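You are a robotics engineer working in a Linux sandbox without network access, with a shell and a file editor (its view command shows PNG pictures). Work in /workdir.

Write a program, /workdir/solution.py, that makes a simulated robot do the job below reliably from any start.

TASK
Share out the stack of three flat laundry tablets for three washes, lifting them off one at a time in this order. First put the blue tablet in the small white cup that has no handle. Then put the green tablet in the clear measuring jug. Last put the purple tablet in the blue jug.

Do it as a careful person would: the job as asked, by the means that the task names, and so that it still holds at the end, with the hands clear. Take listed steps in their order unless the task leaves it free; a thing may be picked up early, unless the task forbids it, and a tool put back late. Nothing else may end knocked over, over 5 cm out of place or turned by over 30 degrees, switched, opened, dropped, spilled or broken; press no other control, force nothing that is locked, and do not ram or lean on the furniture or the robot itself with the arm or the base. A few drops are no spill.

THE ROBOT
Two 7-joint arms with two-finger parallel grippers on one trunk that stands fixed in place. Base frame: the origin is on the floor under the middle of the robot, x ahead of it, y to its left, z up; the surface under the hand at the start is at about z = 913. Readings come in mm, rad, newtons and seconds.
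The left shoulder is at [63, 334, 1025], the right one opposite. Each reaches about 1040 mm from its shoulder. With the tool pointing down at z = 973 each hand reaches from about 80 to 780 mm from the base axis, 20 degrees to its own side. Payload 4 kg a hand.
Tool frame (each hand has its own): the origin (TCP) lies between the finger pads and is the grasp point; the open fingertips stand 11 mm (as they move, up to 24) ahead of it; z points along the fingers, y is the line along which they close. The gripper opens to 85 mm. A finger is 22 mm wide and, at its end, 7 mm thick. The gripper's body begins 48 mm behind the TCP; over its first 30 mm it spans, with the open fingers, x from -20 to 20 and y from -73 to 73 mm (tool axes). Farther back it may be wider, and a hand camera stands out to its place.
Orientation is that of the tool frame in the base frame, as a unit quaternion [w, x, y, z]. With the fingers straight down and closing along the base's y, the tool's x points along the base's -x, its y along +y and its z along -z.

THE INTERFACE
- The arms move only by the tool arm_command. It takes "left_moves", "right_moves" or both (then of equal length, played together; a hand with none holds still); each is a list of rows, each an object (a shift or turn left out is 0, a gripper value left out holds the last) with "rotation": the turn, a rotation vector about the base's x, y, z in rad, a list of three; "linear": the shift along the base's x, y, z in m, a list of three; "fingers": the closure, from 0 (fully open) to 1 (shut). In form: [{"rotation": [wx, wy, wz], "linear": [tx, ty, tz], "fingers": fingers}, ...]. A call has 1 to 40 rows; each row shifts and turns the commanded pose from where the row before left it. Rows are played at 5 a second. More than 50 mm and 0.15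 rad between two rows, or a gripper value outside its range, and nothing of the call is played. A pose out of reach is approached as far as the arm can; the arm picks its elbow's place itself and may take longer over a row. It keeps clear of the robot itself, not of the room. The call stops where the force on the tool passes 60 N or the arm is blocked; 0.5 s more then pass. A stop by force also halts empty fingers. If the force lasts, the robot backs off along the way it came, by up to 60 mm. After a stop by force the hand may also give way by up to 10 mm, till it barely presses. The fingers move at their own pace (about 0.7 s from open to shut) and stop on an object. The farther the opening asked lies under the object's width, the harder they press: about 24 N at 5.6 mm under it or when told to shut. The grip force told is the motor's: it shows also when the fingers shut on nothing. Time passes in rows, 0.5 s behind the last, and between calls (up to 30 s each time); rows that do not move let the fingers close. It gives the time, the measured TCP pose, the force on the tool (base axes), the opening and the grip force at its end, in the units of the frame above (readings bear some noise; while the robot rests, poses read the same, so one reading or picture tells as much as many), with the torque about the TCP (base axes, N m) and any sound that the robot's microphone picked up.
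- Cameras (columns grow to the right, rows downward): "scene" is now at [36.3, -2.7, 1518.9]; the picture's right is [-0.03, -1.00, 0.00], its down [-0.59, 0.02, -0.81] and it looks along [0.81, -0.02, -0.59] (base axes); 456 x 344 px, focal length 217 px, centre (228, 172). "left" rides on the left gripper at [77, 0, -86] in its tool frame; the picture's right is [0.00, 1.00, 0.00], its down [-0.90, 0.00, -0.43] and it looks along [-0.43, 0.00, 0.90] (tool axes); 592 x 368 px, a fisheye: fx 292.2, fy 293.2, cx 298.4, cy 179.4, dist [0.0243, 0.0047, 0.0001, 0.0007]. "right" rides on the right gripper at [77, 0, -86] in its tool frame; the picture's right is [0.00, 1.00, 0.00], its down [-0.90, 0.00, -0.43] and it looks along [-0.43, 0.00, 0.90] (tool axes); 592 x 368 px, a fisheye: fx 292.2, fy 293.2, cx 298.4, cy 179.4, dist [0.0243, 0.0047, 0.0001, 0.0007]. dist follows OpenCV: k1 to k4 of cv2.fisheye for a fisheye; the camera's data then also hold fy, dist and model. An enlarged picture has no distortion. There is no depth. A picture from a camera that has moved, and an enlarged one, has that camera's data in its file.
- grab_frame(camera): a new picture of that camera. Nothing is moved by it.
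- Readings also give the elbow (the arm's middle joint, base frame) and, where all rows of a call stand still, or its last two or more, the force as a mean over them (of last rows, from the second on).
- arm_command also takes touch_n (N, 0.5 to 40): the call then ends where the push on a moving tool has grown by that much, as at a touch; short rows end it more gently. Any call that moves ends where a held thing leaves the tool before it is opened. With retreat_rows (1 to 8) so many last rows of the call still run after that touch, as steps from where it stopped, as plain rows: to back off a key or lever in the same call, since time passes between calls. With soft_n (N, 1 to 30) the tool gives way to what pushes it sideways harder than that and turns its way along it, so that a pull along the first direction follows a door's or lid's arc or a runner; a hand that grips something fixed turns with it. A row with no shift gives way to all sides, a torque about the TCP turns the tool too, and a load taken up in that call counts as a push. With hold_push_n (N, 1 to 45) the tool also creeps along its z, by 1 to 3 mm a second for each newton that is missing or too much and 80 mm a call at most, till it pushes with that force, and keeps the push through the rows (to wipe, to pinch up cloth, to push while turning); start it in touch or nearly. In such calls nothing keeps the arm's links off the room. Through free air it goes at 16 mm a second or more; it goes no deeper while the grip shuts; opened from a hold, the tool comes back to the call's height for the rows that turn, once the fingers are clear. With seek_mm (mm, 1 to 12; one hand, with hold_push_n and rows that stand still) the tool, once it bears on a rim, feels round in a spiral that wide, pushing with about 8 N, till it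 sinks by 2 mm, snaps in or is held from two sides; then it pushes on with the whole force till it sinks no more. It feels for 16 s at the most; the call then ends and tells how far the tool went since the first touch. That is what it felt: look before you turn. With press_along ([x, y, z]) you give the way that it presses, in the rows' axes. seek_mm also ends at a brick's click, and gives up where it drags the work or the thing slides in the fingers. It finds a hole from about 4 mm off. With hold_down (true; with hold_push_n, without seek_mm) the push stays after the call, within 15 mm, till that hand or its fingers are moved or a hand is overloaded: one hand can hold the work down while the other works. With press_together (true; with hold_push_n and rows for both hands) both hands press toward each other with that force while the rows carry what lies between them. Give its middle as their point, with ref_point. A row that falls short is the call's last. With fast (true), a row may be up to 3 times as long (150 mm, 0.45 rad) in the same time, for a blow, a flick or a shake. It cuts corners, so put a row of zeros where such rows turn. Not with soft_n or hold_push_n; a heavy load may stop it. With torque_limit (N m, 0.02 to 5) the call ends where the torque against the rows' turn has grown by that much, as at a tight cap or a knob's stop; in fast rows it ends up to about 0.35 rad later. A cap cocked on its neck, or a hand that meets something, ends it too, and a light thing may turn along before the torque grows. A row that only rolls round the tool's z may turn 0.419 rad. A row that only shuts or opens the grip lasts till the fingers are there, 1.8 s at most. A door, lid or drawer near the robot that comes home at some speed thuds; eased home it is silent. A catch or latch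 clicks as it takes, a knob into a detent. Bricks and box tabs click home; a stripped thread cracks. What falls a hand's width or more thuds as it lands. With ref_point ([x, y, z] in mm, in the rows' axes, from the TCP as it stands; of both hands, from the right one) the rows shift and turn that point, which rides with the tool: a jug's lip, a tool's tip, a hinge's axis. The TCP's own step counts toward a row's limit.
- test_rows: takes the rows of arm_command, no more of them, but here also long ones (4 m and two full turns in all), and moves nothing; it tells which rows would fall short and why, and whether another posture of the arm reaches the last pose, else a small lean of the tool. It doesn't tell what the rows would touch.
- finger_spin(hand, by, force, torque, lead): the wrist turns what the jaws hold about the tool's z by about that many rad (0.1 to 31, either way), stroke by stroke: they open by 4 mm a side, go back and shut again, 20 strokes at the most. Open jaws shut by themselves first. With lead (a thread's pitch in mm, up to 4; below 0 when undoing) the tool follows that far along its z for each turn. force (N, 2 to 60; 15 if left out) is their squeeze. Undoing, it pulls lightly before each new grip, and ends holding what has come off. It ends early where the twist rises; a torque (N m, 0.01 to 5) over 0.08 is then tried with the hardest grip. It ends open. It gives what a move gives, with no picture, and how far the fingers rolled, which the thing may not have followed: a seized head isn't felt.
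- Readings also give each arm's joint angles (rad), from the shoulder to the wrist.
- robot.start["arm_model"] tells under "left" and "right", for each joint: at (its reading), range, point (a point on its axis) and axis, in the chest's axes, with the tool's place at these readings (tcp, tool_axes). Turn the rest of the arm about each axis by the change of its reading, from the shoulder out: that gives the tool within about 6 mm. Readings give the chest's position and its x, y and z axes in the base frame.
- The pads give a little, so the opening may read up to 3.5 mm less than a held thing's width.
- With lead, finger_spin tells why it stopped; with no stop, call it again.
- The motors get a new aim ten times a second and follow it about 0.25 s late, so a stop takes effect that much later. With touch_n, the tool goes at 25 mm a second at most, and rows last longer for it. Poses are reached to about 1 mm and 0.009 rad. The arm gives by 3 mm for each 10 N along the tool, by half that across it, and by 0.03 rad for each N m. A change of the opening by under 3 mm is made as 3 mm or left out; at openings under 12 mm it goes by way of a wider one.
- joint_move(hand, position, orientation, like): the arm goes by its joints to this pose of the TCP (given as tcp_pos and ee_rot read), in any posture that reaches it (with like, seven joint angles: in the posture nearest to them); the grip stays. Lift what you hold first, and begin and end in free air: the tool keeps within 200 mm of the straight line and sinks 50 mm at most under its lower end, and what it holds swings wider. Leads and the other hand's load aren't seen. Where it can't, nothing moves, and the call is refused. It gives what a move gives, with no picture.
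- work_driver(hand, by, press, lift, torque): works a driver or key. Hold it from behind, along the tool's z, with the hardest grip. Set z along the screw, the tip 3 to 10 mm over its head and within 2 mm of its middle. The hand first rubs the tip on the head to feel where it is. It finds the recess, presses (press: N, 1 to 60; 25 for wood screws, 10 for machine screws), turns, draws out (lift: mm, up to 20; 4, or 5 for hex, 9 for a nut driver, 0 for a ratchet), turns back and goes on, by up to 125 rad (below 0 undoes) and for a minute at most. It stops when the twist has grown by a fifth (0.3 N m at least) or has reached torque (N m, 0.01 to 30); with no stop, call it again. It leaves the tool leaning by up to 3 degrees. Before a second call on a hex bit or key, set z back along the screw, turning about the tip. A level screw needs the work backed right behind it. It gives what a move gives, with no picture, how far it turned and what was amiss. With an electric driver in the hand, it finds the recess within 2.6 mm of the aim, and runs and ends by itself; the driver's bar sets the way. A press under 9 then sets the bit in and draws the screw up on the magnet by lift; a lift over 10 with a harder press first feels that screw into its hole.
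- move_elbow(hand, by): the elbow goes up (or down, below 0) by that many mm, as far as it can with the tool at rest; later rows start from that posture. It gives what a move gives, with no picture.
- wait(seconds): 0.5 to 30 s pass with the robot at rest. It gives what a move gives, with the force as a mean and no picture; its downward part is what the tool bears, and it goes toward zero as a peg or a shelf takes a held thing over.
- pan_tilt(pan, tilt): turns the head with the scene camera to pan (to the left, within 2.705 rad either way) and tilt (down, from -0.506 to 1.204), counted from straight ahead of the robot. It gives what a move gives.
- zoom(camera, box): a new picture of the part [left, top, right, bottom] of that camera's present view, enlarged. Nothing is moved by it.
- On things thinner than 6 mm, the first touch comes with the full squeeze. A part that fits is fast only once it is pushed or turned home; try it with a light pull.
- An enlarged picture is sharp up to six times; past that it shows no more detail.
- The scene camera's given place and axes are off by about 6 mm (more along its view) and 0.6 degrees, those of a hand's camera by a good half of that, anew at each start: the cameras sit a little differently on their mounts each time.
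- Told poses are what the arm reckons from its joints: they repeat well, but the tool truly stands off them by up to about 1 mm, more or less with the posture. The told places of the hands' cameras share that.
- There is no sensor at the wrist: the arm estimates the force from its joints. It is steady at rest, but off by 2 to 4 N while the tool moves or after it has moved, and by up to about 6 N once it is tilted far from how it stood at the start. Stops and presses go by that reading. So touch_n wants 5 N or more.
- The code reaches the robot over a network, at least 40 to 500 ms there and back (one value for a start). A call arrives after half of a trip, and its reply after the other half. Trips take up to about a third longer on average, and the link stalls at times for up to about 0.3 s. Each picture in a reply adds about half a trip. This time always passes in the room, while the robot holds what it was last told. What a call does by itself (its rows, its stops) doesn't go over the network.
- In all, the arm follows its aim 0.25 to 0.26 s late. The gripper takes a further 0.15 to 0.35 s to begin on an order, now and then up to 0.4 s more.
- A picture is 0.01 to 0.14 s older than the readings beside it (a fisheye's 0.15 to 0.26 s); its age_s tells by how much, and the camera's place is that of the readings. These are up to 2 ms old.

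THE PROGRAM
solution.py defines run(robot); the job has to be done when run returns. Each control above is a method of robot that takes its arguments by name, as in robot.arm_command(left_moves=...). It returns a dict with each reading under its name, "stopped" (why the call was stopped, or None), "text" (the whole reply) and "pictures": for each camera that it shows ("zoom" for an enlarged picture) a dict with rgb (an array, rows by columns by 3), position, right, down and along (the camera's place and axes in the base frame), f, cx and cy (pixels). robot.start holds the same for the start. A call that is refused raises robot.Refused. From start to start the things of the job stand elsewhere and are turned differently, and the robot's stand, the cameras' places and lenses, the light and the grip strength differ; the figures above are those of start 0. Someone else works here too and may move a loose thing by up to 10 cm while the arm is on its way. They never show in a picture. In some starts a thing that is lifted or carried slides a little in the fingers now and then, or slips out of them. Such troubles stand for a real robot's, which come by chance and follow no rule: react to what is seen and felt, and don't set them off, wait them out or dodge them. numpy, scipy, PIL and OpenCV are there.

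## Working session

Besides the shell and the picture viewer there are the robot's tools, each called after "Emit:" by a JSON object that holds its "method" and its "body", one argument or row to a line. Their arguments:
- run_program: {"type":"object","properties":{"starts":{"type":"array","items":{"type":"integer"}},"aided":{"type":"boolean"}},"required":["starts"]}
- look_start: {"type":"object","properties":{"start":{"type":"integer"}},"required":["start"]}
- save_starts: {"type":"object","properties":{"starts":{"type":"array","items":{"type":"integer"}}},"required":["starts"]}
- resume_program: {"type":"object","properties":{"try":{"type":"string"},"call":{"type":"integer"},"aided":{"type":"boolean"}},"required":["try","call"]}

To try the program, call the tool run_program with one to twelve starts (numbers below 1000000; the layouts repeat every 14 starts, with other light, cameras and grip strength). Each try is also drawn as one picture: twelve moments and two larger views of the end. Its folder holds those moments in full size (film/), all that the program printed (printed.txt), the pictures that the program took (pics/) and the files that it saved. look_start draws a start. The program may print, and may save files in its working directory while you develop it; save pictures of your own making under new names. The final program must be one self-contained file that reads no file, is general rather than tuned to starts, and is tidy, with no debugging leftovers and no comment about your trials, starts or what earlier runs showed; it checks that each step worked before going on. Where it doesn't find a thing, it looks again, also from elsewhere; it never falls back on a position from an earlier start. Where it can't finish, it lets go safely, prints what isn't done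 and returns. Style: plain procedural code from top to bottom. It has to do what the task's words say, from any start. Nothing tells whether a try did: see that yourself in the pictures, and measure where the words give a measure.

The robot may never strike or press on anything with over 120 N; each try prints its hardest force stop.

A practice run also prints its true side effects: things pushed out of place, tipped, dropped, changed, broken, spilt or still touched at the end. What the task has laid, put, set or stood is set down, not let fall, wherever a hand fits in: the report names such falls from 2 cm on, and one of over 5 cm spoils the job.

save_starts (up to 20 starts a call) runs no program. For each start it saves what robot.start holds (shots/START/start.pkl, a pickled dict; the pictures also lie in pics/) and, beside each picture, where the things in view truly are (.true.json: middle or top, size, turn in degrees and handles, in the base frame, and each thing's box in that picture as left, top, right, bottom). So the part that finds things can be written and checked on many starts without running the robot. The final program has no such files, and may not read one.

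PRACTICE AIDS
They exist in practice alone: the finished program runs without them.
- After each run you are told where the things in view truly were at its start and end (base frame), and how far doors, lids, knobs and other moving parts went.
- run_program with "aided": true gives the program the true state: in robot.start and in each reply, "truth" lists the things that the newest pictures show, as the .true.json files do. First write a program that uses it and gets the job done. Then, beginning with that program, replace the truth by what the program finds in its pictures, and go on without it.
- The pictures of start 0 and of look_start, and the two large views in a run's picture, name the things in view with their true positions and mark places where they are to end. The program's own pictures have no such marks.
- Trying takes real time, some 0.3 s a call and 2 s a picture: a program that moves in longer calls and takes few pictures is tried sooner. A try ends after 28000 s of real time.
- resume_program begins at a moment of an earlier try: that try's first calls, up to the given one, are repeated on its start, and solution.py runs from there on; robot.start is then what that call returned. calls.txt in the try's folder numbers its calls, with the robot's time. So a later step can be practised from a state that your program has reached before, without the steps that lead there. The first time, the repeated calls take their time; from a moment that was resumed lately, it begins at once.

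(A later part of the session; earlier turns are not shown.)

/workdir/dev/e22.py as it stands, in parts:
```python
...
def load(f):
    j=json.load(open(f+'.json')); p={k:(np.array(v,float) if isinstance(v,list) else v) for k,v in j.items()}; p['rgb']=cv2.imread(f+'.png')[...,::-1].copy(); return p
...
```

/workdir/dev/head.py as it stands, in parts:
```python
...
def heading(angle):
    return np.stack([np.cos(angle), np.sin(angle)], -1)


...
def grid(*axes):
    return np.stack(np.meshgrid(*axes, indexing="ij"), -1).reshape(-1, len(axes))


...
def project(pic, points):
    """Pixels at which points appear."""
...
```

```bash
cd /workdir && ls && ls dev | head -80 && cat solution.py
```

```text
dev
pics
runs
shots
solution.py
start0
view
base.py
brief.py
build.sh
collect.py
data.py
e1.py
e10.py
e11.py
e12.py
e13.py
e14.py
e15.py
e16.py
e17.py
e18.py
e19.py
e2.py
e20.py
e21.py
e22.py
e23.py
e24.py
e25.py
e26.py
e27.py
e28.py
e29.py
e3.py
e4.py
e5.py
e6.py
e7.py
e8.py
e9.py
ends.py
fails.py
floors.py
harness.py
head.py
head_v1.py
head_v2.py
head_v4.py
mont.py
show.py
solution_v3_14of14.py
solution_v4_14of14.py
tail.py
tail_v1.py
tail_v2.py
tops.py
vdata.py
vis0.py
vis1.py
wdata.py
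"""Share out a stack of three laundry tablets into a cup and two jugs.

Lengths are in mm and angles in rad, in the robot's base frame. Things are found by
laying their known shapes over the pictures: roughly with the head camera, then exactly
with the camera of the hand that works on them.
"""
from itertools import chain, product
from types import SimpleNamespace

import cv2
import numpy as np
from scipy import ndimage
from scipy.spatial.transform import Rotation

STEPS = [("blue", "white cup"), ("green", "clear jug"), ("purple", "blue jug")]
TRIES = 8

COUNTER = 913.0
CARRY_LEVEL = COUNTER + 172                 # fingertips above the vessels and the taps
HIGH_LEVEL = COUNTER + 317                  # fingertips above all that stands on the counter
WORK_AREA = np.array([[290.0, -600.0], [920.0, 600.0]])

# Radius at the rim, radius at the foot, height and how far the handle stands out.
VESSELS = {"white cup": (37.0, 33.5, 118.0, 0.0),
           "clear jug": (44.0, 38.0, 110.0, 42.0),
           "blue jug": (49.3, 42.5, 120.0, 42.0)}

# A tablet is a coloured layer on a white one. Its z axis points out of the face in view.
TABLET = np.array([40.0, 30.0, 11.0])
# The hue of each colour in degrees, and how far a camera's colour cast may shift it.
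HUES = {"blue": (272, 17), "green": (141, 22), "purple": (321, 25)}
# Ways to rest, as roll, pitch and tablets beneath: flat, leaning or on an edge.
RESTS = np.array([[0, 0, level] for level in range(3)]
                 + [[*tilt, 0] for angle in np.radians([20, 35, 50, 70, 90])
                    for tilt in ((angle, 0), (0, angle))])

SIDE = {"left": 1, "right": -1}
FULL_GAP = 85.3
FINGERTIP = 23.5                            # ahead of the TCP, closed on a tablet
WRIST = 333.0                               # behind the fingertips
REACH = 712.0                               # from the shoulder to the wrist
CAMERA = np.array([77.0, 0.0, -110.0])      # from the fingertips, in tool axes
PLAY = 16.0                                 # how much wider than a tablet the fingers open
SQUEEZE = 5.0                               # how much narrower they are told to close
# One half of the hand as boxes: x, y and the distance behind the fingertips, from and to.
# The y of a finger's boxes counts from its pad.
FINGER_BOXES = [(-11, 11, 0, 7, 0, 40), (-8, 8, 7, 14, 6, 46), (-15, 15, 0, 32, 46, 70)]
BODY_BOXES = [(-19, 19, 0, 70, 70, 110), (-54, 43, 0, 43, 100, 160),
              (62, 97, 0, 14, 106, 142), (37, 80, 0, 46, 160, 197)]


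class Unfinished(Exception):
    """The job cannot be carried on; the message says why."""


# ---------------------------------------------------------------- geometry and search

def heading(angle):
    return np.stack([np.cos(angle), np.sin(angle)], -1)


def distance(a, b):
    """Level distance between points."""
    return np.linalg.norm(np.asarray(a)[..., :2] - np.asarray(b)[..., :2], axis=-1)


def grid(*axes):
    return np.stack(np.meshgrid(*axes, indexing="ij"), -1).reshape(-1, len(axes))


def patch(area, step):
    """Points that cover a rectangle given by two corners, in rows and columns."""
    xs, ys = (np.arange(low, high + step / 2, step) for low, high in np.transpose(area))
    return grid(xs, ys).reshape(len(xs), len(ys), 2)


def square(point, half):
    return np.asarray(point)[:2] + [[-half], [half]]


def peaks(points, scores, spacing, least, count):
    """The best points of a patch that are also the best within some cells of themselves."""
    found = (scores == ndimage.maximum_filter(scores, 2 * spacing + 1)) & (scores > least)
    return points[found][np.argsort(-scores[found])[:count]]


def climb(score, starts, step):
    """From the best of some parameter sets, go uphill in ever smaller steps."""
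    best = starts[np.argmax(score(starts))]
    moves = grid(*[[0, -size, size] if size else [0.0] for size in step])
    for scale in (1, 0.5, 0.25, 0.125):
        for _ in range(10):
            scores = score(best + scale * moves)
            best = best + scale * moves[np.argmax(scores)]
            if np.argmax(scores) == 0:
                break
    return best, scores.max()


# ---------------------------------------------------------------- pictures

def project(pic, points):
    """Pixels at which points appear."""
    offset = points - pic["position"]
    x, y, z = offset @ pic["right"], offset @ pic["down"], offset @ pic["along"]
    if "dist" in pic:
        radius = np.hypot(x, y) + 1e-9
        angle = np.arctan2(radius, z)
        scale = angle * np.polyval([*pic["dist"][::-1], 1], angle ** 2) / radius
    else:
        scale = 1 / np.maximum(z, 1)
    return np.stack([pic["cx"] + pic["f"] * x * scale,
                     pic["cy"] + pic.get("fy", pic["f"]) * y * scale], -1) - 0.5


def sample(image, pixels, outside=0.0):
    return ndimage.map_coordinates(image, [pixels[..., 1], pixels[..., 0]], order=1, cval=outside)


def lab_colours(pic, blur):
    lab = cv2.cvtColor(pic["rgb"].astype(np.float32) / 255, cv2.COLOR_RGB2Lab)
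    return cv2.GaussianBlur(lab, (0, 0), blur)


def likeness(pic, colour):
    """How well each pixel suits a colour; white is told only against its surroundings."""
    light, a, b = cv2.split(lab_colours(pic, 0.7))
    chroma = np.hypot(a, b)
    if colour == "white":
        return 1.5 * np.log(light + 10) - 2 * chroma / (light + 10)
    hue, leeway = HUES[colour]
    off_hue = abs((np.degrees(np.arctan2(b, a)) - hue + 180) % 360 - 180)
    vivid = (chroma - 2 - 0.07 * light) / (4 + 0.1 * light)
    return np.clip(vivid, 0, 1) * np.clip(1 + (leeway - off_hue) / 8, 0, 1)


def edge_field(pic, blur, damping=1.0, floor=1.5):
    """Edges as complex numbers of twice their direction, measured against the picture's grain.

    Full damping caps them at one, so that a faint edge counts nearly like a strong one.
    """
    lab = lab_colours(pic, blur) * np.float32([1, 2, 2])
    slope = cv2.Sobel(lab, -1, 1, 0) + 1j * cv2.Sobel(lab, -1, 0, 1)
    energy = (abs(slope) ** 2).sum(2)
    grain = floor * np.median(energy) + 1e-3
    return (slope ** 2).sum(2) / grain / (1 + energy / grain) ** damping


def edge_support(pic, field, points, tangents):
    """How clearly the picture has an edge at each point that runs along its tangent."""
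    pixels = project(pic, points)
    along = (project(pic, points + 0.5 * tangents) - pixels) @ [1, 1j]
    return -(sample(field, pixels) * along.conj() ** 2).real / (abs(along) ** 2 + 1e-12)


def lines(ends, count):
    """Points and tangents along straight lines, each given by its two ends."""
    span = ends[..., 1, :] - ends[..., 0, :]
    points = ends[..., :1, :] + np.linspace(0, 1, count)[:, None] * span[..., None, :]
    tangents = np.repeat(span / np.linalg.norm(span, axis=-1, keepdims=True), count, -2)
    return points.reshape(tangents.shape), tangents


def mount_error(pic, tcp, axes, gap):
    """How far a hand camera sits off its told place, in tool axes, from its own fingers."""
    y = gap / 2
    z = np.sqrt(57.5 ** 2 - (y - 5.7) ** 2) - 33.2
    pad = np.array([[[-8, y, z], [7, y, z]],
                    [[-11, y, z - 4], [-11, y, z - 20]],
                    [[-11, y, z - 20], [-11, y, z - 35]],
                    [[10.6, y + 1, z - 1.5], [10.6, y + 6, z - 1.5]],
                    [[11, y + 1.3, z - 4], [11, y + 1.3, z - 35]]])
    points, tangents = lines(tcp + np.concatenate([pad, pad * [1, -1, 1]]) @ axes.T, 8)

    def score(field):
        return lambda errors: edge_support(
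            pic, field, points - (errors @ axes.T)[:, None], tangents).mean(1)

    span = np.arange(-10.0, 11)
    rough, _ = climb(score(edge_field(pic, 1.2, 0.75, 6)), grid(span, span, span[::2]), [0, 0, 0])
    return climb(score(edge_field(pic, 0.8, 0.6, 6)), rough[None], [1, 1, 1])


# ---------------------------------------------------------------- vessels in a picture

def vessel_score(pic, field, name, places):
    """Edge support for the rim, the near foot and the sides of a vessel at each place."""
    rim, foot, height, _ = VESSELS[name]
    taper = (rim - foot) / height
    to_eye = (pic["position"][:2] - places) @ [1, 1j]
    width = foot + taper * (pic["position"][2] - COUNTER)
    flank = np.arccos(np.minimum(width / (abs(to_eye) + 1e-9), 1))[:, None]
    angle = (np.angle(to_eye)[:, None] + np.r_[np.arange(32) * np.pi / 16, np.zeros(26)]
             + flank * np.r_[np.zeros(32), np.linspace(-0.9, 0.9, 10), np.repeat([1, -1], 8)])
    rise = height * np.r_[np.ones(32), np.zeros(10), np.tile(np.linspace(0.08, 0.92, 8), 2)]
    flat = np.zeros_like(angle)
    points = np.dstack([places[:, None] + (foot + taper * rise)[:, None] * heading(angle),
                        flat + COUNTER + rise])
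    tangents = np.dstack([heading(angle + np.pi / 2), flat])
    tangents[:, 42:] = np.dstack([taper * heading(angle), flat + 1])[:, 42:]
    # Seen from right above, a vessel shows nothing but its rim.
    weights = np.where(rise == height, 1, np.sin(flank) ** 2)
    return np.average(edge_support(pic, field, points, tangents), 1, weights)


def fit_vessel(pic, name, places):
    """The place of a vessel's axis, sought among the given ones, and how well it fits."""
    rough, fine = edge_field(pic, 2.0), edge_field(pic, 0.9)
    starts = places[np.argsort(-vessel_score(pic, rough, name, places))[:60]]
    return climb(lambda at: vessel_score(pic, fine, name, at), starts, [1.5, 1.5])


def handle_direction(pic, name, place):
    """The level direction in which a jug's handle stands out."""
    rim, _, height, out = VESSELS[name]
    directions = heading(np.radians(np.arange(0, 360, 3)))
    bars = np.array([[[rim + 6, height - 17], [rim + out - 12, height - 17]],
                     [[rim + out - 6, height - 28], [rim + out - 10, 34]]])
    ends = np.concatenate([place + bars[..., :1] * directions[:, None, None],
                           np.tile(COUNTER + bars[..., 1:], (len(directions), 1, 1, 1))], -1)
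    points, tangents = lines(ends, 8)
    aside = np.cross(tangents, points - pic["position"])
    aside *= 4 / np.linalg.norm(aside, axis=-1, keepdims=True)
    field = edge_field(pic, 1.0, 0.8, 6)
    support = sum(edge_support(pic, field, points + sign * aside, tangents) for sign in (1, -1))
    return directions[np.argmax(support.mean(1))]


def vessel_spots(pic):
    """Places in the work area where something like a vessel stands."""
    places = patch(WORK_AREA, 5)
    field = edge_field(pic, 1.5)
    scores = np.max([[vessel_score(pic, field, name, row) for row in places]
                     for name in VESSELS], 0)
    return peaks(places, scores, 10, 0.3, 5)


# ---------------------------------------------------------------- tablets in a picture

def tablet_frames(poses):
    """Centres and axes of tablets with poses x, y, yaw, roll, pitch, tablets beneath."""
    axes = Rotation.from_euler("ZYX", poses[:, [2, 4, 3]]).as_matrix()
    height = COUNTER + TABLET[2] * poses[:, 5] + abs(axes[:, 2]) @ TABLET / 2
    return np.c_[poses[:, :2], height], axes


def face_match(pic, like, field, poses):
    """For each pose, how evenly the coloured layer stands out, and how sharp its outline is."""
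    half = np.array([19.1, 14.1, 1.0])
    edges = np.array([np.roll(point, axis) for axis, count in enumerate((7, 5))
                      for point in grid(np.linspace(-0.75, 0.75, count), [-1, 1], [-1, 1])])
    normals = np.trunc(edges)
    centres, axes = tablet_frames(poses)
    centres, to_base = centres + 4 * axes[:, :, 2], axes.transpose(0, 2, 1)
    eye = (pic["position"] - centres)[:, None] @ axes
    on_outline = (normals * eye > half).sum(2) == 1

    def mean(values):
        return np.average(values, 1, on_outline)[:, None]

    def spread(values):
        return np.sqrt(mean((values - mean(values)) ** 2))

    spokes, tangents = (edges * half) @ to_base, (1 - abs(normals)) @ to_base
    points = centres[:, None] + spokes
    outward = np.cross(tangents, points - pic["position"])
    outward *= (np.sign((outward * spokes).sum(2)) / np.linalg.norm(outward, axis=2))[..., None]
    inner, deep, outer = (sample(like, project(pic, at)) for at in (
        points - 0.2 * spokes, points - 0.6 * spokes, points + 3 * outward))
    contrast = np.minimum(inner, deep) - outer
    quality = mean(contrast) - spread(contrast) / 2 - spread(inner - deep)
    return quality[:, 0], mean(edge_support(pic, field, points, tangents))[:, 0]


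def fit_coloured(pic, colour, spot):
    """Pose and quality of the tablet that best explains a colour seen in line with a spot."""
    like, field = likeness(pic, colour), edge_field(pic, 0.8, 0.6, 6)

    def score(poses):
        quality, sharpness = face_match(pic, like, field, poses)
        lies_flat = ~poses[:, 3:5].any(1)
        return quality + 0.5 * np.log1p(np.maximum(sharpness, 0)) + 0.1 * lies_flat

    sight = spot - pic["position"]
    shifts = grid([-3, 0, 3], [-3, 0, 3], np.radians(np.arange(0, 360, 12)))
    fits = []
    for rest in RESTS:
        poses = np.c_[shifts, np.tile(rest, (len(shifts), 1))]
        centres, axes = tablet_frames(poses)
        faces = centres + 3 * axes[:, :, 2]
        seen = spot + sight * (faces[:, 2:] - spot[2]) / sight[2]
        poses[:, :2] += (seen - 3 * axes[:, :, 2])[:, :2]
        fits.append(climb(score, poses, [1, 1, 0.06, 0, 0, 0]))
    pose, _ = max(fits, key=lambda fit: fit[1])
    (quality,), (sharpness,) = face_match(pic, like, field, pose[None])
    return pose, quality * np.clip(sharpness / 2.5, 0, 1)


def fit_outline(pic, field, middle, span):
    """Place, yaw and support of the flat tablet near a point whose four edges show best."""
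    sides = np.array([[[-0.75, 1, 0], [0.75, 1, 0]], [[1, -0.65, 0], [1, 0.65, 0]]])
    points, tangents = lines(np.r_[sides, -sides] * (TABLET / 2 - 0.8), 8)

    def score(poses):
        to_base = Rotation.from_euler("z", -poses[:, 2:]).as_matrix()
        centres = poses[:, None] * [1, 1, 0] + [0, 0, middle[2]]
        support = edge_support(pic, field, centres + points @ to_base, tangents @ to_base)
        by_side = support.reshape(-1, 4, 8).mean(2)
        return (by_side.mean(1) + by_side.min(1)) / 2

    shifts = np.arange(-span, span, 1.2)
    poses = grid(middle[0] + shifts, middle[1] + shifts, np.radians(np.arange(0, 180, 5)))
    return climb(score, poses[distance(poses, middle) < span], [0.6, 0.6, 0.04])


def coloured_area(pic, colour, middle, radius):
    """The square millimetres within a circle, however dimly lit, that have a colour."""
< truncated lines 380-575 >
...DE, key=lambda side: distance(shoulder(side), place))
    if job.load:
        hand = job.load.hand
    clear_way(job, hand)
    tip = np.append(place, HIGH_LEVEL)
    outward = heading(bearing(hand, tip))
    yaw, lean = bearing(hand, tip) + SIDE[hand] * np.pi, 0.35 * outward
    for _ in range(3):
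        lean = reaching_lean(hand, tip, lean)
        tip[:2] = place - 20 * outward - (tool_axes(yaw, lean) @ CAMERA)[:2]
    travel(job, hand, tip, yaw, lean, None if job.load else 55)
    return look_round(job, hand, place)


def look_round(job, hand, point):
    """A hand's picture, by which the vessels close to a point are also placed more exactly."""
    pic = look(job, hand)
    for name, vessel in job.vessels.items():
        if distance(vessel.place, point) < 130:
            follow_vessel(job, pic, name, 25)
    return pic


def further_views(job):
    """Views from above of each vessel, with what hides behind it, and of the whole counter."""
    places = [vessel.place for vessel in job.vessels.values()]
    for place in places + list(grid([700, 450], [200, -50, -300]).astype(float)):
        yield [top_view(job, place)]


def note_vessels(job, pics, least):
    """Note the vessels that the pictures show, each told by the shape that suits it best."""
    found, tried = {}, []
    for pic in pics:
        for spot in vessel_spots(pic):
            if len(found) == len(VESSELS) or any(distance(spot, old) < 30 for old in tried):
                continue
            tried.append(spot)
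            close = enlarge(job, pic, np.append(spot, COUNTER + 60), 120)
            places = patch(square(spot, 25), 2.5).reshape(-1, 2)
            fits = {name: fit_vessel(close, name, places) for name in VESSELS}
            name = max(fits, key=lambda shape: fits[shape][1])
            place, support = fits[name]
            if support > (found[name].support if name in found else least):
                found[name] = SimpleNamespace(place=place, support=support,
                                              handle=handle_direction(close, name, place))
    job.vessels.update(found)
    return found.keys()


def survey(job):
    """Find the three vessels standing, and return the head's view of the counter."""
    pics = head_view(job)
    missing = VESSELS.keys() - note_vessels(job, pics, 0.46)
    if not missing:
        return pics
    for view in further_views(job):
        # A hand sees its own fingers too, so its pictures have to fit better.
        missing -= note_vessels(job, view, 0.62)
        if not missing:
            return head_view(job)
    raise Unfinished("not found standing: " + ", ".join(sorted(missing)))


def follow_vessel(job, pic, name, span):
    """Find a vessel again near its last place; return how far it is from there, if seen."""
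    vessel = job.vessels[name]
    places = patch(square(vessel.place, span), 2.5).reshape(-1, 2)
    for other in job.vessels.keys() - {name}:
        places = places[distance(places, job.vessels[other].place) > 60]
    place, support = fit_vessel(pic, name, places)
    if support < 0.38:
        return None
    shift, vessel.place = distance(place, vessel.place), place
    return shift


def vessel_clearance(job, points):
    """How far some points stay from the vessels and their handles."""
    gaps = []
    for name, vessel in job.vessels.items():
        rim, foot, height, out = VESSELS[name]
        offset, rise = points[:, :2] - vessel.place, points[:, 2] - COUNTER
        wall = np.linalg.norm(offset, axis=1) - np.interp(rise, [0, height], [foot, rim])
        along = np.clip(offset @ vessel.handle, 0, rim + out - 6)
        handle = distance(offset, along[:, None] * vessel.handle) - 6
        side = np.minimum(wall, np.maximum(handle, 28 - rise))
        gaps.append(np.maximum(side, rise - height).min())
    return min(gaps)


def tablet_clearance(tablets, points):
    """How far some points stay from tablets and from what lies beneath them."""
    gaps = [np.inf]
    for tablet in tablets:
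        raised = np.c_[points[:, :2], np.maximum(points[:, 2], tablet.centre[2])]
        gaps.append((abs((raised - tablet.centre) @ tablet.axes) - TABLET / 2).max(1).min())
    return min(gaps)


def tablets_showing(job, pics, face, area):
    """Tablets that show a face of some colour, and not through a vessel."""
    for pic in pics:
        spots = list(tablet_spots(pic, face, area))
        if face == "white":
            # Glare can leave nothing of it but an outline, so try where it is expected too.
            spots.append(np.append(area.mean(0), COUNTER + TABLET[2]))
        for spot in spots:
            if vessel_clearance(job, np.linspace(spot, pic["position"], 200)) > 5:
                yield fit_tablet(enlarge(job, pic, spot, 80), face, spot)


def spot_tablet(job, pics, colour, area):
    """The tablet of a colour or, failing that, one that has turned white side up."""
    job.others = [tablet for other in HUES if other != colour
                  for tablet in tablets_showing(job, pics, other, area) if tablet.quality > 0.4]
    for face in (colour, "white"):
        tablets = [tablet for tablet in tablets_showing(job, pics, face, area)
                   if tablet.quality > 0.5]
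        if tablets:
            return max(tablets, key=lambda tablet: tablet.quality)
    return None


def seen_inside(job, colour, name):
    """Whether the floor of a vessel, seen from above, shows the tablet's colour or outline."""
    pic = top_view(job, job.vessels[name].place)
    middle, radius = np.append(job.vessels[name].place, COUNTER + 13), VESSELS[name][1]
    close = enlarge(job, pic, middle, 60)
    if coloured_area(close, colour, middle, radius - 3) > 50:
        return True
    grey = dict(close, rgb=45 * np.log(close["rgb"].mean(2, keepdims=True) + 3).repeat(3, 2))
    return fit_outline(grey, edge_field(grey, 2.5, floor=3), middle, radius - 14)[1] > 0.68


# ---------------------------------------------------------------- taking a tablet

def hand_points(gap):
    """Points all over a hand, from its fingertips in tool axes, and along its way down."""
    boxes = np.r_[np.add(FINGER_BOXES, [0, 0, gap / 2, gap / 2, 0, 0]), BODY_BOXES]
    half = np.concatenate([grid(*np.linspace(box[::2], box[1::2], 5).T) for box in boxes])
    hand = np.r_[half * [1, 1, -1], half * [1, -1, -1]]
    return np.concatenate([hand - [0, 0, back] for back in (0, 35, 70, 105)])


def grasp_point(tablet, lean):
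    """Where the fingertips go: past the tablet's middle, but short of what it lies on."""
    return tablet.centre + [0, 0, 11 * np.sin(np.linalg.norm(lean)) - 3]


def pinches(tablet):
    """Width, opening, yaw and skew of the ways to close the fingers across a tablet."""
    for axis in np.flatnonzero(abs(tablet.axes[2]) < 0.1):
        across = np.arctan2(-tablet.axes[0, axis], tablet.axes[1, axis])
        for half_turn, skew in grid([0, np.pi], [0, -0.2, 0.2, -0.4, 0.4]):
            gap = max(TABLET[axis], TABLET[1]) + PLAY + 20 * abs(skew)
            yield TABLET[axis], gap, across + half_turn + skew, skew


def alike(grasp, other):
    return (grasp.hand == other.hand and grasp.gap == other.gap
            and abs(grasp.yaw - other.yaw) < 0.3
            and distance(above(grasp.tip, grasp.lean), above(other.tip, other.lean)) < 30)


def plan_grasp(job, tablet, name):
    """The handiest way to pinch a tablet that stays clear of things and has not just failed."""
    rim = np.append(job.vessels[name].place, COUNTER + VESSELS[name][2])
    hands = [hand for hand in SIDE
             if np.linalg.norm(reaching_lean(hand, rim, np.zeros(2), 80)) < 0.75]
    grasps = []
    for width, gap, across, skew in pinches(tablet):
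        points = hand_points(gap)
        for hand, tilt in product(hands, np.radians(np.arange(-40, 41, 8))):
            ahead = bearing(hand, tablet.centre)
            turn = (SIDE[hand] * (across - ahead)) % (2 * np.pi)
            yaw = ahead + SIDE[hand] * turn
            lean = tilt * heading(yaw)
            tip = grasp_point(tablet, lean)
            if not (0.14 < turn < 3.5 and in_reach(hand, tip, lean)):
                continue
            body = tip + points @ tool_axes(yaw, lean).T
            room = vessel_clearance(job, body)
            grasp = SimpleNamespace(hand=hand, width=width, gap=gap, tip=tip, yaw=yaw, lean=lean)
            grasp.cost = (distance(shoulder(hand), rim) / 1000 + width / 25
                          + abs(tilt) + turn / 30 + 5 * abs(skew)
                          + max(20 - room, 0) / 6
                          + max(2 - tablet_clearance(job.others, body), 0) / 2
                          + sum(alike(grasp, miss) for miss in job.misses) / 2)
            if room > -3:
                grasps.append(grasp)
    return min(grasps, key=lambda grasp: grasp.cost, default=None)


def hover(job, tablet, colour, name):
    """Line a hand up over the tablet until its camera agrees; return tablet and grasp."""
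    grasp = plan_grasp(job, tablet, name)
    if grasp is None:
        hand = min(SIDE, key=lambda side: distance(shoulder(side), tablet.centre))
        grasp = SimpleNamespace(hand=hand, gap=60, tip=tablet.centre, lean=np.zeros(2),
                                yaw=bearing(hand, tablet.centre) + SIDE[hand] * np.pi / 2)
    for _ in range(5):
        aimed = grasp
        clear_way(job, aimed.hand)
        travel(job, aimed.hand, above(aimed.tip, aimed.lean), aimed.yaw, aimed.lean, aimed.gap)
        pic = look_round(job, aimed.hand, aimed.tip)
        tablet = spot_tablet(job, [pic], colour, square(aimed.tip, 130))
        grasp = tablet and plan_grasp(job, tablet, name)
        if grasp is None:
            break
        if alike(grasp, aimed):
            return tablet, grasp
    return None, aimed


def close_in(job, tablet, grasp):
    """Lower the open fingers round the tablet in stages, aiming anew at each."""
    for back, step, options in 2 * [(35, 30, {})] + 3 * [(0, 5, {"touch_n": 8})]:
        grasp.tip = grasp_point(tablet, grasp.lean)
        stage = grasp.tip - back * pointing(grasp.lean)
        if not move(job, grasp.hand, stage, grasp.yaw, grasp.lean, step, **options):
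            return False
        seen = fit_tablet(look(job, grasp.hand), tablet.face, tablet.centre + 3 * tablet.axes[:, 2])
        shift, tablet = np.linalg.norm(seen.centre - tablet.centre), seen
        if tablet.quality < 0.25 or shift > 16 + back / 3:
            return False
        if back == 0 and shift < (grasp.gap - grasp.width) / 2 - 2:
            return True
    return False


def pick_up(job, tablet, colour, name):
    """Lift the tablet and note it as the load, or else note the grasp that failed."""
    tablet, grasp = hover(job, tablet, colour, name)
    if tablet is not None and close_in(job, tablet, grasp):
        set_gap(job, grasp.hand, grasp.width - SQUEEZE)
        if abs(job.now[grasp.hand + "_finger_gap"] - grasp.width) < 3:
            job.load, job.misses = grasp, []
            draw_back(job, grasp.hand)
            return
        set_gap(job, grasp.hand, grasp.gap)
    job.misses.append(grasp)


# ---------------------------------------------------------------- putting it in its vessel

def lower_into(job, name):
    """Bring the held tablet inside a vessel's rim, finding the rim anew at each stage."""
    hand = job.load.hand
    radius, _, height, _ = VESSELS[name]
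    # The fingers widen above their tips, so the room beside them sets how deep they go.
    depth = np.interp(radius - job.load.width / 2, [17, 22, 28], [4, 14, 22])
    draw_back(job, hand)
    for rise, step, slack, options in ((72, 30, 35, {}), (30, 15, 8, {}),
                                       (-depth, 5, 8, {"touch_n": 8})):
        rim = np.append(job.vessels[name].place, COUNTER + height)
        ahead = bearing(hand, rim)
        lean = reaching_lean(hand, rim, 0.2 * heading(ahead), 80)
        tip = rim + pointing(lean) * rise / pointing(lean)[2]
        arrived = move(job, hand, tip, ahead + 0.17 * SIDE[hand], lean, step, **options)
        if not (holding(job) and arrived):
            return False
        shift = follow_vessel(job, look(job, hand), name, 120)
        if shift is None or shift > slack:
            return False
    return True


def let_go(job):
    hand, width, job.load = job.load.hand, job.load.width, None
    set_gap(job, hand, width + 4.5)
    draw_back(job, hand)


def put_back(job):
    """Set the held tablet down where it was taken."""
    load = job.load
    travel(job, load.hand, above(load.tip, load.lean), load.yaw, load.lean)
    if holding(job):
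        for back, step in ((25, 30), (0, 5)):
            stage = load.tip - back * pointing(load.lean)
            move(job, load.hand, stage, load.yaw, load.lean, step, touch_n=8)
        let_go(job)


# ---------------------------------------------------------------- the job

def search(job, views, colour):
    """Go through views until one of them shows the tablet."""
    tablets = (spot_tablet(job, view, colour, WORK_AREA) for view in views)
    return next(filter(None, tablets), None)


def share_out(job, colour, name):
    """Get one tablet into its vessel, starting afresh whenever a step has not worked."""
    released = False
    for _ in range(TRIES):
        pics = survey(job)
        if not holding(job):
            tablet = search(job, chain([pics], [] if released else further_views(job)), colour)
            if tablet is None:
                # A vessel can be too dark to see into. Then it is enough that the tablet
                # was let go inside the rim and does not show on the counter.
                if released or seen_inside(job, colour, name):
                    return
                raise Unfinished(f"the {colour} tablet is not to be found")
            pick_up(job, tablet, colour, name)
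        if job.load:
            released = holding(job) and lower_into(job, name)
            if released:
                let_go(job)
            if not holding(job) and seen_inside(job, colour, name):
                return
    raise Unfinished(f"the {colour} tablet could not be brought to the {name}")


def run(robot):
    job = SimpleNamespace(robot=robot, now=dict(robot.start), mounts={}, vessels={},
                          others=[], misses=[], load=None)
    to_do = list(STEPS)
    try:
        job.now.update(robot.pan_tilt(pan=0.0, tilt=0.8))
        while to_do:
            share_out(job, *to_do[0])
            print("The %s tablet is in the %s." % to_do.pop(0))
        survey(job)
    except (Unfinished, robot.Refused) as trouble:
        print("Stopped:", trouble)
        for step in to_do:
            print("Not done: the %s tablet into the %s." % step)
        try:
            if holding(job):
                put_back(job)
            for hand in SIDE:
                park(job, hand)
        except (Unfinished, robot.Refused) as trouble:
            print("The hands could not be taken clear:", trouble)
```

```bash
cd /workdir && sed -n 372,582p solution.py; cat dev/build.sh; cat dev/ends.py; ls runs; ls shots | tr '\n' ' '
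```

```text
    return turn.as_matrix() * [-1, 1, -1]


def pointing(lean):
    return tool_axes(0, lean)[:, 2]


def measured_tool(job, hand):
    axes = Rotation.from_quat(np.roll(job.now[hand + "_ee_rot"], -1)).as_matrix()
    return np.array(job.now[hand + "_tcp_pos"]), axes


def measured_pose(job, hand):
    """Fingertips, yaw and lean of a hand; the yaw counts the way that the wrist can turn."""
    tcp, axes = measured_tool(job, hand)
    lean = axes[:2, 2] / np.sinc(np.arccos(min(-axes[2, 2], 1)) / np.pi)
    yaw = np.arctan2(*(axes[:, 1] @ tool_axes(0, lean))[:2])
    yaw = SIDE[hand] * ((SIDE[hand] * yaw + 1.9) % (2 * np.pi) - 1.9)
    return tcp + FINGERTIP * axes[:, 2], yaw, lean


def in_reach(hand, tip, lean, back=0.0):
    return np.linalg.norm(tip - (WRIST + back) * pointing(lean) - shoulder(hand)) < REACH


def reaching_lean(hand, tip, lean, back=0.0):
    """The lean, made as much greater as the hand needs to get to a point or back from it."""
    leans = lean + np.arange(0, 1, 0.02)[:, None] * heading(bearing(hand, tip))
    return next((more for more in leans if in_reach(hand, tip, more, back)), leans[-1])


def move(job, hand, tip, yaw, lean, step=40, gap=None, **options):
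    """Take the fingertips straight to a point and tell whether they got there."""
    start = np.hstack(measured_pose(job, hand))
    goal = np.hstack([tip, yaw, reaching_lean(hand, tip, lean)])
    shift, turn = np.linalg.norm((goal - start).reshape(2, 3), axis=1)
    count = min(int(max(shift / step, turn / 0.125)) + 1, 40)
    tcp, axes = measured_tool(job, hand)
    rows = []
    for pose in np.linspace(start, goal, count + 1)[1:]:
        next_axes = tool_axes(pose[3], pose[4:])
        next_tcp = pose[:3] - FINGERTIP * next_axes[:, 2]
        rows.append({"linear": ((next_tcp - tcp) / 1000).tolist(),
                     "rotation": Rotation.from_matrix(next_axes @ axes.T).as_rotvec().tolist()})
        tcp, axes = next_tcp, next_axes
    if gap is not None:
        rows[0]["fingers"] = 1 - gap / FULL_GAP
    job.now.update(job.robot.arm_command(**{hand + "_moves": rows}, **options))
    return not job.now["stopped"] and np.linalg.norm(measured_pose(job, hand)[0] - tip) < 5


def set_gap(job, hand, gap):
    job.now.update(job.robot.arm_command(**{hand + "_moves": [{"fingers": 1 - gap / FULL_GAP}]}))


def above(tip, lean):
    """The point at carrying height from which the fingers point at a lower one."""
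    axis = pointing(lean)
    return tip + axis * min((CARRY_LEVEL - tip[2]) / axis[2], 0)


def draw_back(job, hand):
    """Draw a lowered hand back along its fingers to carrying height, gently at first."""
    for rise, step in ((30, 10), (np.inf, 30), (np.inf, 30)):
        tip, yaw, lean = measured_pose(job, hand)
        if tip[2] > CARRY_LEVEL - 10:
            return
        way = above(tip, lean) - tip
        move(job, hand, tip + way * min(rise / way[2], 1), yaw, lean, step)
    if measured_pose(job, hand)[0][2] < CARRY_LEVEL - 10:
        raise Unfinished(f"the {hand} hand cannot be raised")


def travel(job, hand, tip, yaw, lean, gap=None):
    """Go to a point at carrying height or higher, over all that stands in between."""
    draw_back(job, hand)
    if tip[2] >= HIGH_LEVEL:
        here, *turn = measured_pose(job, hand)
        if here[2] < HIGH_LEVEL - 50:
            nearer = here[:2] - 60 * heading(bearing(hand, here))
            move(job, hand, np.append(nearer, HIGH_LEVEL), *turn)
    return move(job, hand, tip, yaw, lean, 30 if job.load else 40, gap)


def park(job, hand):
    """Take a hand clear of the counter and out of the head camera's way."""
    tip = np.array([250.0, 320.0 * SIDE[hand], HIGH_LEVEL])
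    if np.linalg.norm(measured_pose(job, hand)[0] - tip) > 20:
        travel(job, hand, tip, 0.45 * SIDE[hand], np.zeros(2))


def clear_way(job, hand):
    park(job, "right" if hand == "left" else "left")


def holding(job):
    """Whether the fingers are still kept apart by the tablet that they took."""
    if job.load and job.now[job.load.hand + "_finger_gap"] < job.load.width - SQUEEZE + 2:
        print("The tablet has slipped out of the fingers.")
        job.load = None
    return job.load is not None


# ---------------------------------------------------------------- looking

def look(job, camera):
    """A new picture. A hand camera's place is put right as soon as its fingers show well."""
    pic = dict(job.robot.grab_frame(camera=camera)["pictures"][camera], name=camera, shift=0.0)
    if camera in SIDE:
        tcp, axes = measured_tool(job, camera)
        if camera not in job.mounts:
            error, support = mount_error(pic, tcp, axes, job.now[camera + "_finger_gap"])
            if support > 1.8:
                job.mounts[camera] = error
        pic["shift"] = axes @ job.mounts.get(camera, np.zeros(3))
        pic["position"] = pic["position"] + pic["shift"]
    return pic


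def enlarge(job, pic, point, half):
    """A new, enlarged picture of what lies round a point, from where pic was taken."""
    whole = pic.get("whole", pic)
    size = np.array(whole["rgb"].shape[1::-1])
    extent = whole["f"] * half / np.linalg.norm(point - whole["position"]) * size / size[1]
    extent = np.minimum(extent, size / 2)
    middle = np.clip(project(whole, point), extent, size - extent)
    box = np.r_[middle - extent, middle + extent].tolist()
    close = job.robot.zoom(camera=whole["name"], box=box)["pictures"]["zoom"]
    return dict(close, position=close["position"] + whole["shift"], whole=whole)


def head_view(job):
    """The two halves of the counter as the head sees them, with the hands out of the way."""
    for hand in SIDE:
        park(job, hand)
    whole = look(job, "scene")
    return [enlarge(job, whole, np.array([600.0, y, COUNTER + 27]), 310) for y in (210, -210)]


def top_view(job, place):
    """What the nearer hand sees from high above a place, with its camera turned outward."""
    hand = min(SIDE, key=lambda side: distance(shoulder(side), place))
    if job.load:
        hand = job.load.hand
    clear_way(job, hand)
    tip = np.append(place, HIGH_LEVEL)
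    outward = heading(bearing(hand, tip))
    yaw, lean = bearing(hand, tip) + SIDE[hand] * np.pi, 0.35 * outward
    for _ in range(3):
        lean = reaching_lean(hand, tip, lean)
        tip[:2] = place - 20 * outward - (tool_axes(yaw, lean) @ CAMERA)[:2]
    travel(job, hand, tip, yaw, lean, None if job.load else 55)
    return look_round(job, hand, place)


def look_round(job, hand, point):
    """A hand's picture, by which the vessels close to a point are also placed more exactly."""
    pic = look(job, hand)
    for name, vessel in job.vessels.items():
        if distance(vessel.place, point) < 130:
            follow_vessel(job, pic, name, 25)
    return pic


def further_views(job):
    """Views from above of each vessel, with what hides behind it, and of the whole counter."""
    places = [vessel.place for vessel in job.vessels.values()]
    for place in places + list(grid([700, 450], [200, -50, -300]).astype(float)):
        yield [top_view(job, place)]


def note_vessels(job, pics, least):
    """Note the vessels that the pictures show, each told by the shape that suits it best."""
    found, tried = {}, []
    for pic in pics:
        for spot in vessel_spots(pic):
            if len(found) == len(VESSELS) or any(distance(spot, old) < 30 for old in tried):
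                continue
            tried.append(spot)
            close = enlarge(job, pic, np.append(spot, COUNTER + 60), 120)
            places = patch(square(spot, 25), 2.5).reshape(-1, 2)
            fits = {name: fit_vessel(close, name, places) for name in VESSELS}
            name = max(fits, key=lambda shape: fits[shape][1])
            place, support = fits[name]
            if support > (found[name].support if name in found else least):
                found[name] = SimpleNamespace(place=place, support=support,
                                              handle=handle_direction(close, name, place))
    job.vessels.update(found)
    return found.keys()


def survey(job):
    """Find the three vessels standing, and return the head's view of the counter."""
    pics = head_view(job)
    missing = VESSELS.keys() - note_vessels(job, pics, 0.46)
    if not missing:
        return pics
    for view in further_views(job):
        # A hand sees its own fingers too, so its pictures have to fit better.
        missing -= note_vessels(job, view, 0.62)
        if not missing:
            return head_view(job)
    raise Unfinished("not found standing: " + ", ".join(sorted(missing)))


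def follow_vessel(job, pic, name, span):
    """Find a vessel again near its last place; return how far it is from there, if seen."""
    vessel = job.vessels[name]
    places = patch(square(vessel.place, span), 2.5).reshape(-1, 2)
    for other in job.vessels.keys() - {name}:
        places = places[distance(places, job.vessels[other].place) > 60]
#!/bin/bash
cd /workdir
if [ "$1" = final ]; then cat dev/head.py dev/tail.py > solution.py; else (cat dev/head.py dev/tail.py; sed "s/__MODE__/$1/" dev/harness.py) > solution.py; fi
python3 -c "import solution" && wc -l solution.py
"""The last look into each vessel in unaided tries."""
import sys,glob,json,numpy as np,cv2
rows=[]
for d in sorted(sum((glob.glob('/workdir/runs/'+a) for a in sys.argv[1:]),[])):
    Z=[]
    for f in sorted(glob.glob(d+'/pics/*_zoom.json')):
        j=json.load(open(f)); p=np.array(j['position'],float); a=np.array(j['along'],float)
        if 1290<p[2]<1450:
            at=(p+a*(926-p[2])/a[2])[:2]; im=cv2.imread(f[:-4]+'png'); half=im.shape[0]/2/j['f']*np.linalg.norm(np.append(at,926)-p)
            Z=[z for z in Z if np.linalg.norm(z[0]-at)>45]+[(at,im,f[-13:-10],half)]
    ims=[]
    for at,im,n,_ in Z[-3:]:
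        h,w=im.shape[:2]; im=im[h//5:-h//5,w//5:-w//5].astype(np.float32)
        im=cv2.resize(im,(130,130),interpolation=cv2.INTER_AREA); im=(255*(im/255)**0.55).astype(np.uint8)
        cv2.putText(im,'%s:%s'%(d.split('start')[1],n),(2,12),0,.42,(0,0,255),1); ims.append(im)
    if len(Z)!=3: print(d,len(Z))
    rows.append(np.hstack(ims+[np.zeros((130,130,3),np.uint8)]*(3-len(ims))+[np.zeros((130,10,3),np.uint8)]))
while len(rows)%3: rows.append(np.zeros_like(rows[0]))
cv2.imwrite('/workdir/view/a.png',np.vstack([np.hstack(rows[i:i+3]) for i in range(0,len(rows),3)]))
002_start8
003_start12
004_start0
004_start10
004_start11
004_start12
005_start1
005_start13
005_start2
005_start3
005_start4
005_start5
005_start6
005_start7
005_start8
005_start9
006_start100
006_start101
006_start102
006_start103
009_start300
009_start301
010_start310
010_start311
010_start312
010_start313
010_start314
010_start315
011_start320
011_start321
011_start322
011_start323
011_start324
011_start325
012_start330
012_start331
012_start332
012_start333
012_start334
012_start335
012_start336
012_start337
012_start338
012_start339
012_start340
012_start341
013_start350
013_start351
013_start352
013_start353
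013_start354
013_start355
014_start350
014_start351
014_start352
014_start353
014_start354
014_start356
015_start351
015_start353
015_start354
015_start357
016_start1000
016_start1001
016_start1002
016_start1003
016_start1004
016_start1005
016_start1006
017_start1007
017_start1008
017_start1009
017_start1010
017_start1011
017_start1012
017_start1013
018_start360
018_start361
018_start364
019_start2000
019_start2001
019_start2002
019_start2003
019_start2004
019_start2005
019_start2006
020_start2007
020_start2008
020_start2009
020_start2010
020_start2011
020_start2012
020_start2013
021_start3000
021_start3001
021_start3002
021_start3003
021_start3004
021_start3005
021_start3006
022_start3007
022_start3008
022_start3009
022_start3010
022_start3011
022_start3012
022_start3013
0 1 10 11 12 13 2 200 201 202 203 204 205 206 207 208 209 210 211 212 213 214 215 216 217 218 219 220 221 222 223 224 225 226 227 228 229 230 231 232 233 234 235 236 237 238 239 3 3006 4 400 401 402 403 404 405 406 407 408 409 410 411 412 413 414 415 416 417 418 5 6 7 8 9 
```

```bash
cd /workdir && cat shots/3006/pics/000_scene.json; echo; python3 -c "
import json
print(json.dumps(json.load(open('shots/3006/pics/000_scene.true.json')))[:2500])"; cat dev/e22.py | head -30; ls runs/021_start3006/pics | head -40; python3 dev/ends.py '021*' '022*'
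```

```text
{"position": [28.2, -29.8, 1512.0], "right": [-0.3334, -0.9428, 0.0], "down": [-0.6082, 0.2151, -0.7641], "along": [0.7204, -0.2547, -0.6451], "f": 187.1, "cx": 228.0, "cy": 172.0, "age_s": 0.022}
{"time_s": 0.0, "things": [{"name": "laundry tablet", "centre": [480.0, -180.0, 940.0], "size": [40.0, 30.0, 11.0], "yaw": 180.0, "tilt": 0, "foot_top_z": [935.0, 946.0], "box": [224, 197, 234, 208]}, {"name": "dosing cup", "centre": [710.0, 168.0, 972.0], "size": [76.0, 74.0, 118.0], "yaw": 55.0, "tilt": 0, "foot_top_z": [913.0, 1031.0], "box": [116, 162, 144, 194]}, {"name": "laundry tablet", "centre": [480.0, -180.0, 929.0], "size": [40.0, 30.0, 11.0], "yaw": 180.0, "tilt": 0, "foot_top_z": [924.0, 935.0]}, {"name": "measuring jug", "centre": [670.0, -252.0, 968.0], "size": [130.0, 88.0, 110.0], "yaw": 134.0, "tilt": 0, "foot_top_z": [913.0, 1023.0], "handles": [[630.0, -211.0, 977.0]], "box": [222, 146, 240, 176]}, {"name": "laundry tablet", "centre": [480.0, -180.0, 918.0], "size": [40.0, 30.0, 11.0], "yaw": 180.0, "tilt": 0, "foot_top_z": [913.0, 924.0]}, {"name": "catch jug", "centre": [429.0, -322.0, 973.0], "size": [140.0, 98.0, 120.0], "yaw": 150.0, "tilt": 0, "foot_top_z": [913.0, 1033.0], "handles": [[376.0, -292.0, 983.0]], "box": [256, 172, 286, 215]}, {"name": "cold tap handle", "centre": [724.0, 90.0, 1038.0], "handles": [[724.0, 90.0, 1040.0]], "moves": "turns", "axis": [0.0, 0.0, 1.0], "pivot": [724.0, 90.0, 1033.0], "now": 0.0, "shut_open": [0.0, 180.0], "box": [140, 154, 148, 163]}, {"name": "sink plug", "centre": [688.0, 48.0, 925.0], "size": [48.0, 48.0, 23.0], "yaw": -150.0, "tilt": 0, "foot_top_z": [913.0, 936.0], "box": [159, 180, 170, 189]}]}
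import sys,json,glob; sys.path.insert(0,'/workdir/dev')
from head import *
def load(f):
    j=json.load(open(f+'.json')); p={k:(np.array(v,float) if isinstance(v,list) else v) for k,v in j.items()}; p['rgb']=cv2.imread(f+'.png')[...,::-1].copy(); return p
if __name__=='__main__':
  for n in (216,230,235):
    p=load('/workdir/runs/016_start1004/pics/%d_zoom'%n); h,w=p['rgb'].shape[:2]
    ray=p['along']+p['right']*(w/2-p['cx'])/p['f']+p['down']*(h/2-p['cy'])/p['f']; spot=p['position']+ray*(924-p['position'][2])/ray[2]
    t=fit_tablet(p,'purple',spot); px=project(p,t.centre+[0,0,5]+grid([-8,0,8],[-6,0,6],[0]))
    lab=lab_colours(p,0.7); L,a,b=[np.median(sample(lab[...,k],px)) for k in range(3)]
    print(n,spot.round(),t.centre.round(),round(t.quality,2),'L %.0f c %.1f h %.0f'%(L,np.hypot(a,b),np.degrees(np.arctan2(b,a))%360),'like',sample(likeness(p,'purple'),px).round(2))
000_left.json
000_left.png
000_right.json
000_right.png
000_scene.json
000_scene.png
005_scene.json
005_scene.png
006_zoom.json
006_zoom.png
007_zoom.json
007_zoom.png
008_zoom.json
008_zoom.png
009_zoom.json
009_zoom.png
010_zoom.json
010_zoom.png
011_zoom.json
011_zoom.png
012_zoom.json
012_zoom.png
013_zoom.json
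013_zoom.png
016_right.json
016_right.png
017_zoom.json
017_zoom.png
022_left.json
022_left.png
023_zoom.json
023_zoom.png
025_left.json
025_left.png
027_left.json
027_left.png
030_left.json
030_left.png
036_left.json
036_left.png
/workdir/runs/021_start3006 1
```

View /workdir/view/a.png

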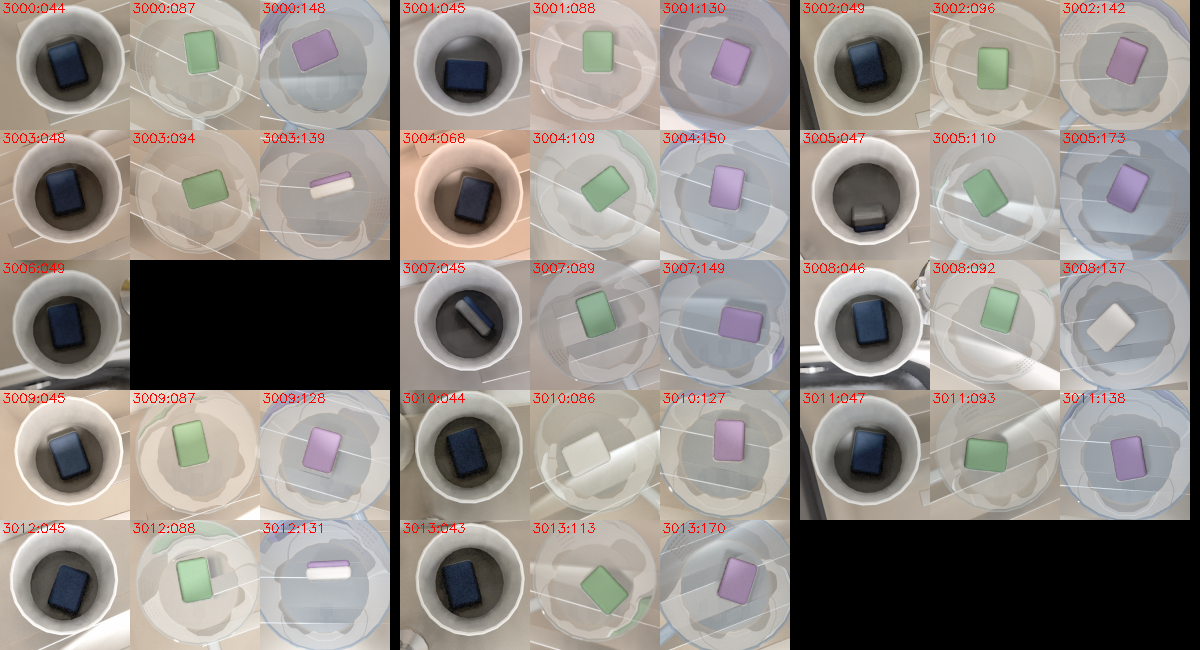

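```bash
cd /workdir && cat > dev/e30.py <<'E'
import sys,json,glob; sys.path.insert(0,'/workdir/dev')
from e22 import *
from head import *
N={'dosing cup':'white cup','measuring jug':'clear jug','catch jug':'blue jug'}
res=[]
for d in sorted(glob.glob('/workdir/shots/*'),key=lambda s:int(s.split('/')[-1])):
    p=load(d+'/pics/000_scene'); T=json.load(open(d+'/pics/000_scene.true.json'))['things']
    errs=[]
    for t in T:
        if t['name']=='dosing cup' and 'box' in t or (t['name']=='laundry tablet' and 'box' in t and t['centre'][2]>935):
            b=np.array(t['box'],float); c=np.array(t['centre'])
            if t['name']=='dosing cup':
                a=np.linspace(0,2*np.pi,40); pts=np.r_[np.c_[c[:2]+37*heading(a),np.full(40,1031.)],np.c_[c[:2]+33.5*heading(a),np.full(40,913.)]]
            else:
                pts=c+grid([-20,20],[-15,15],[-5.5,5.5])@Rotation.from_euler('z',-t['yaw'],degrees=True).as_matrix()
            px=project(p,pts); pc=(px.min(0)+px.max(0))/2
            bc=(b[:2]+b[2:])/2
            # error on the plane
            J=np.array([project(p,c+e)-project(p,c) for e in ([1,0,0],[0,1,0])]).T
            errs.append((t['name'][:3],np.linalg.solve(J,bc-pc).round(0)))
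    m=max([np.linalg.norm(e[1]) for e in errs] or [0]); res.append(m)
    if m>22: print(d.split('/')[-1],round(p['f']),errs)
print(np.percentile(res,[50,75,90,97,100]),len(res))
E
python3 dev/e30.py
```

```text
9 224 [('lau', array([-10.,  -9.])), ('dos', array([-81., -35.]))]
10 213 [('lau', array([-7., -4.])), ('dos', array([-24., -15.]))]
12 217 [('lau', array([3., 5.])), ('dos', array([-32., -20.]))]
203 175 [('lau', array([-14., -15.])), ('dos', array([-22., -21.]))]
205 191 [('lau', array([ -6., -11.])), ('dos', array([-29., -21.]))]
210 230 [('lau', array([ -9., -10.])), ('dos', array([ -5., -22.]))]
219 222 [('lau', array([-8., -3.])), ('dos', array([-79., -26.]))]
222 217 [('lau', array([-7., -6.])), ('dos', array([-27., -18.]))]
224 188 [('lau', array([ -9., -11.])), ('dos', array([-12., -20.]))]
227 175 [('lau', array([15., -8.])), ('dos', array([25., -9.]))]
402 186 [('lau', array([-1., -1.])), ('dos', array([-28., -15.]))]
404 198 [('lau', array([-2., -2.])), ('dos', array([-35., -17.]))]
[12.82455532 19.16995454 29.78025187 38.68704952 88.23831367] 74
```

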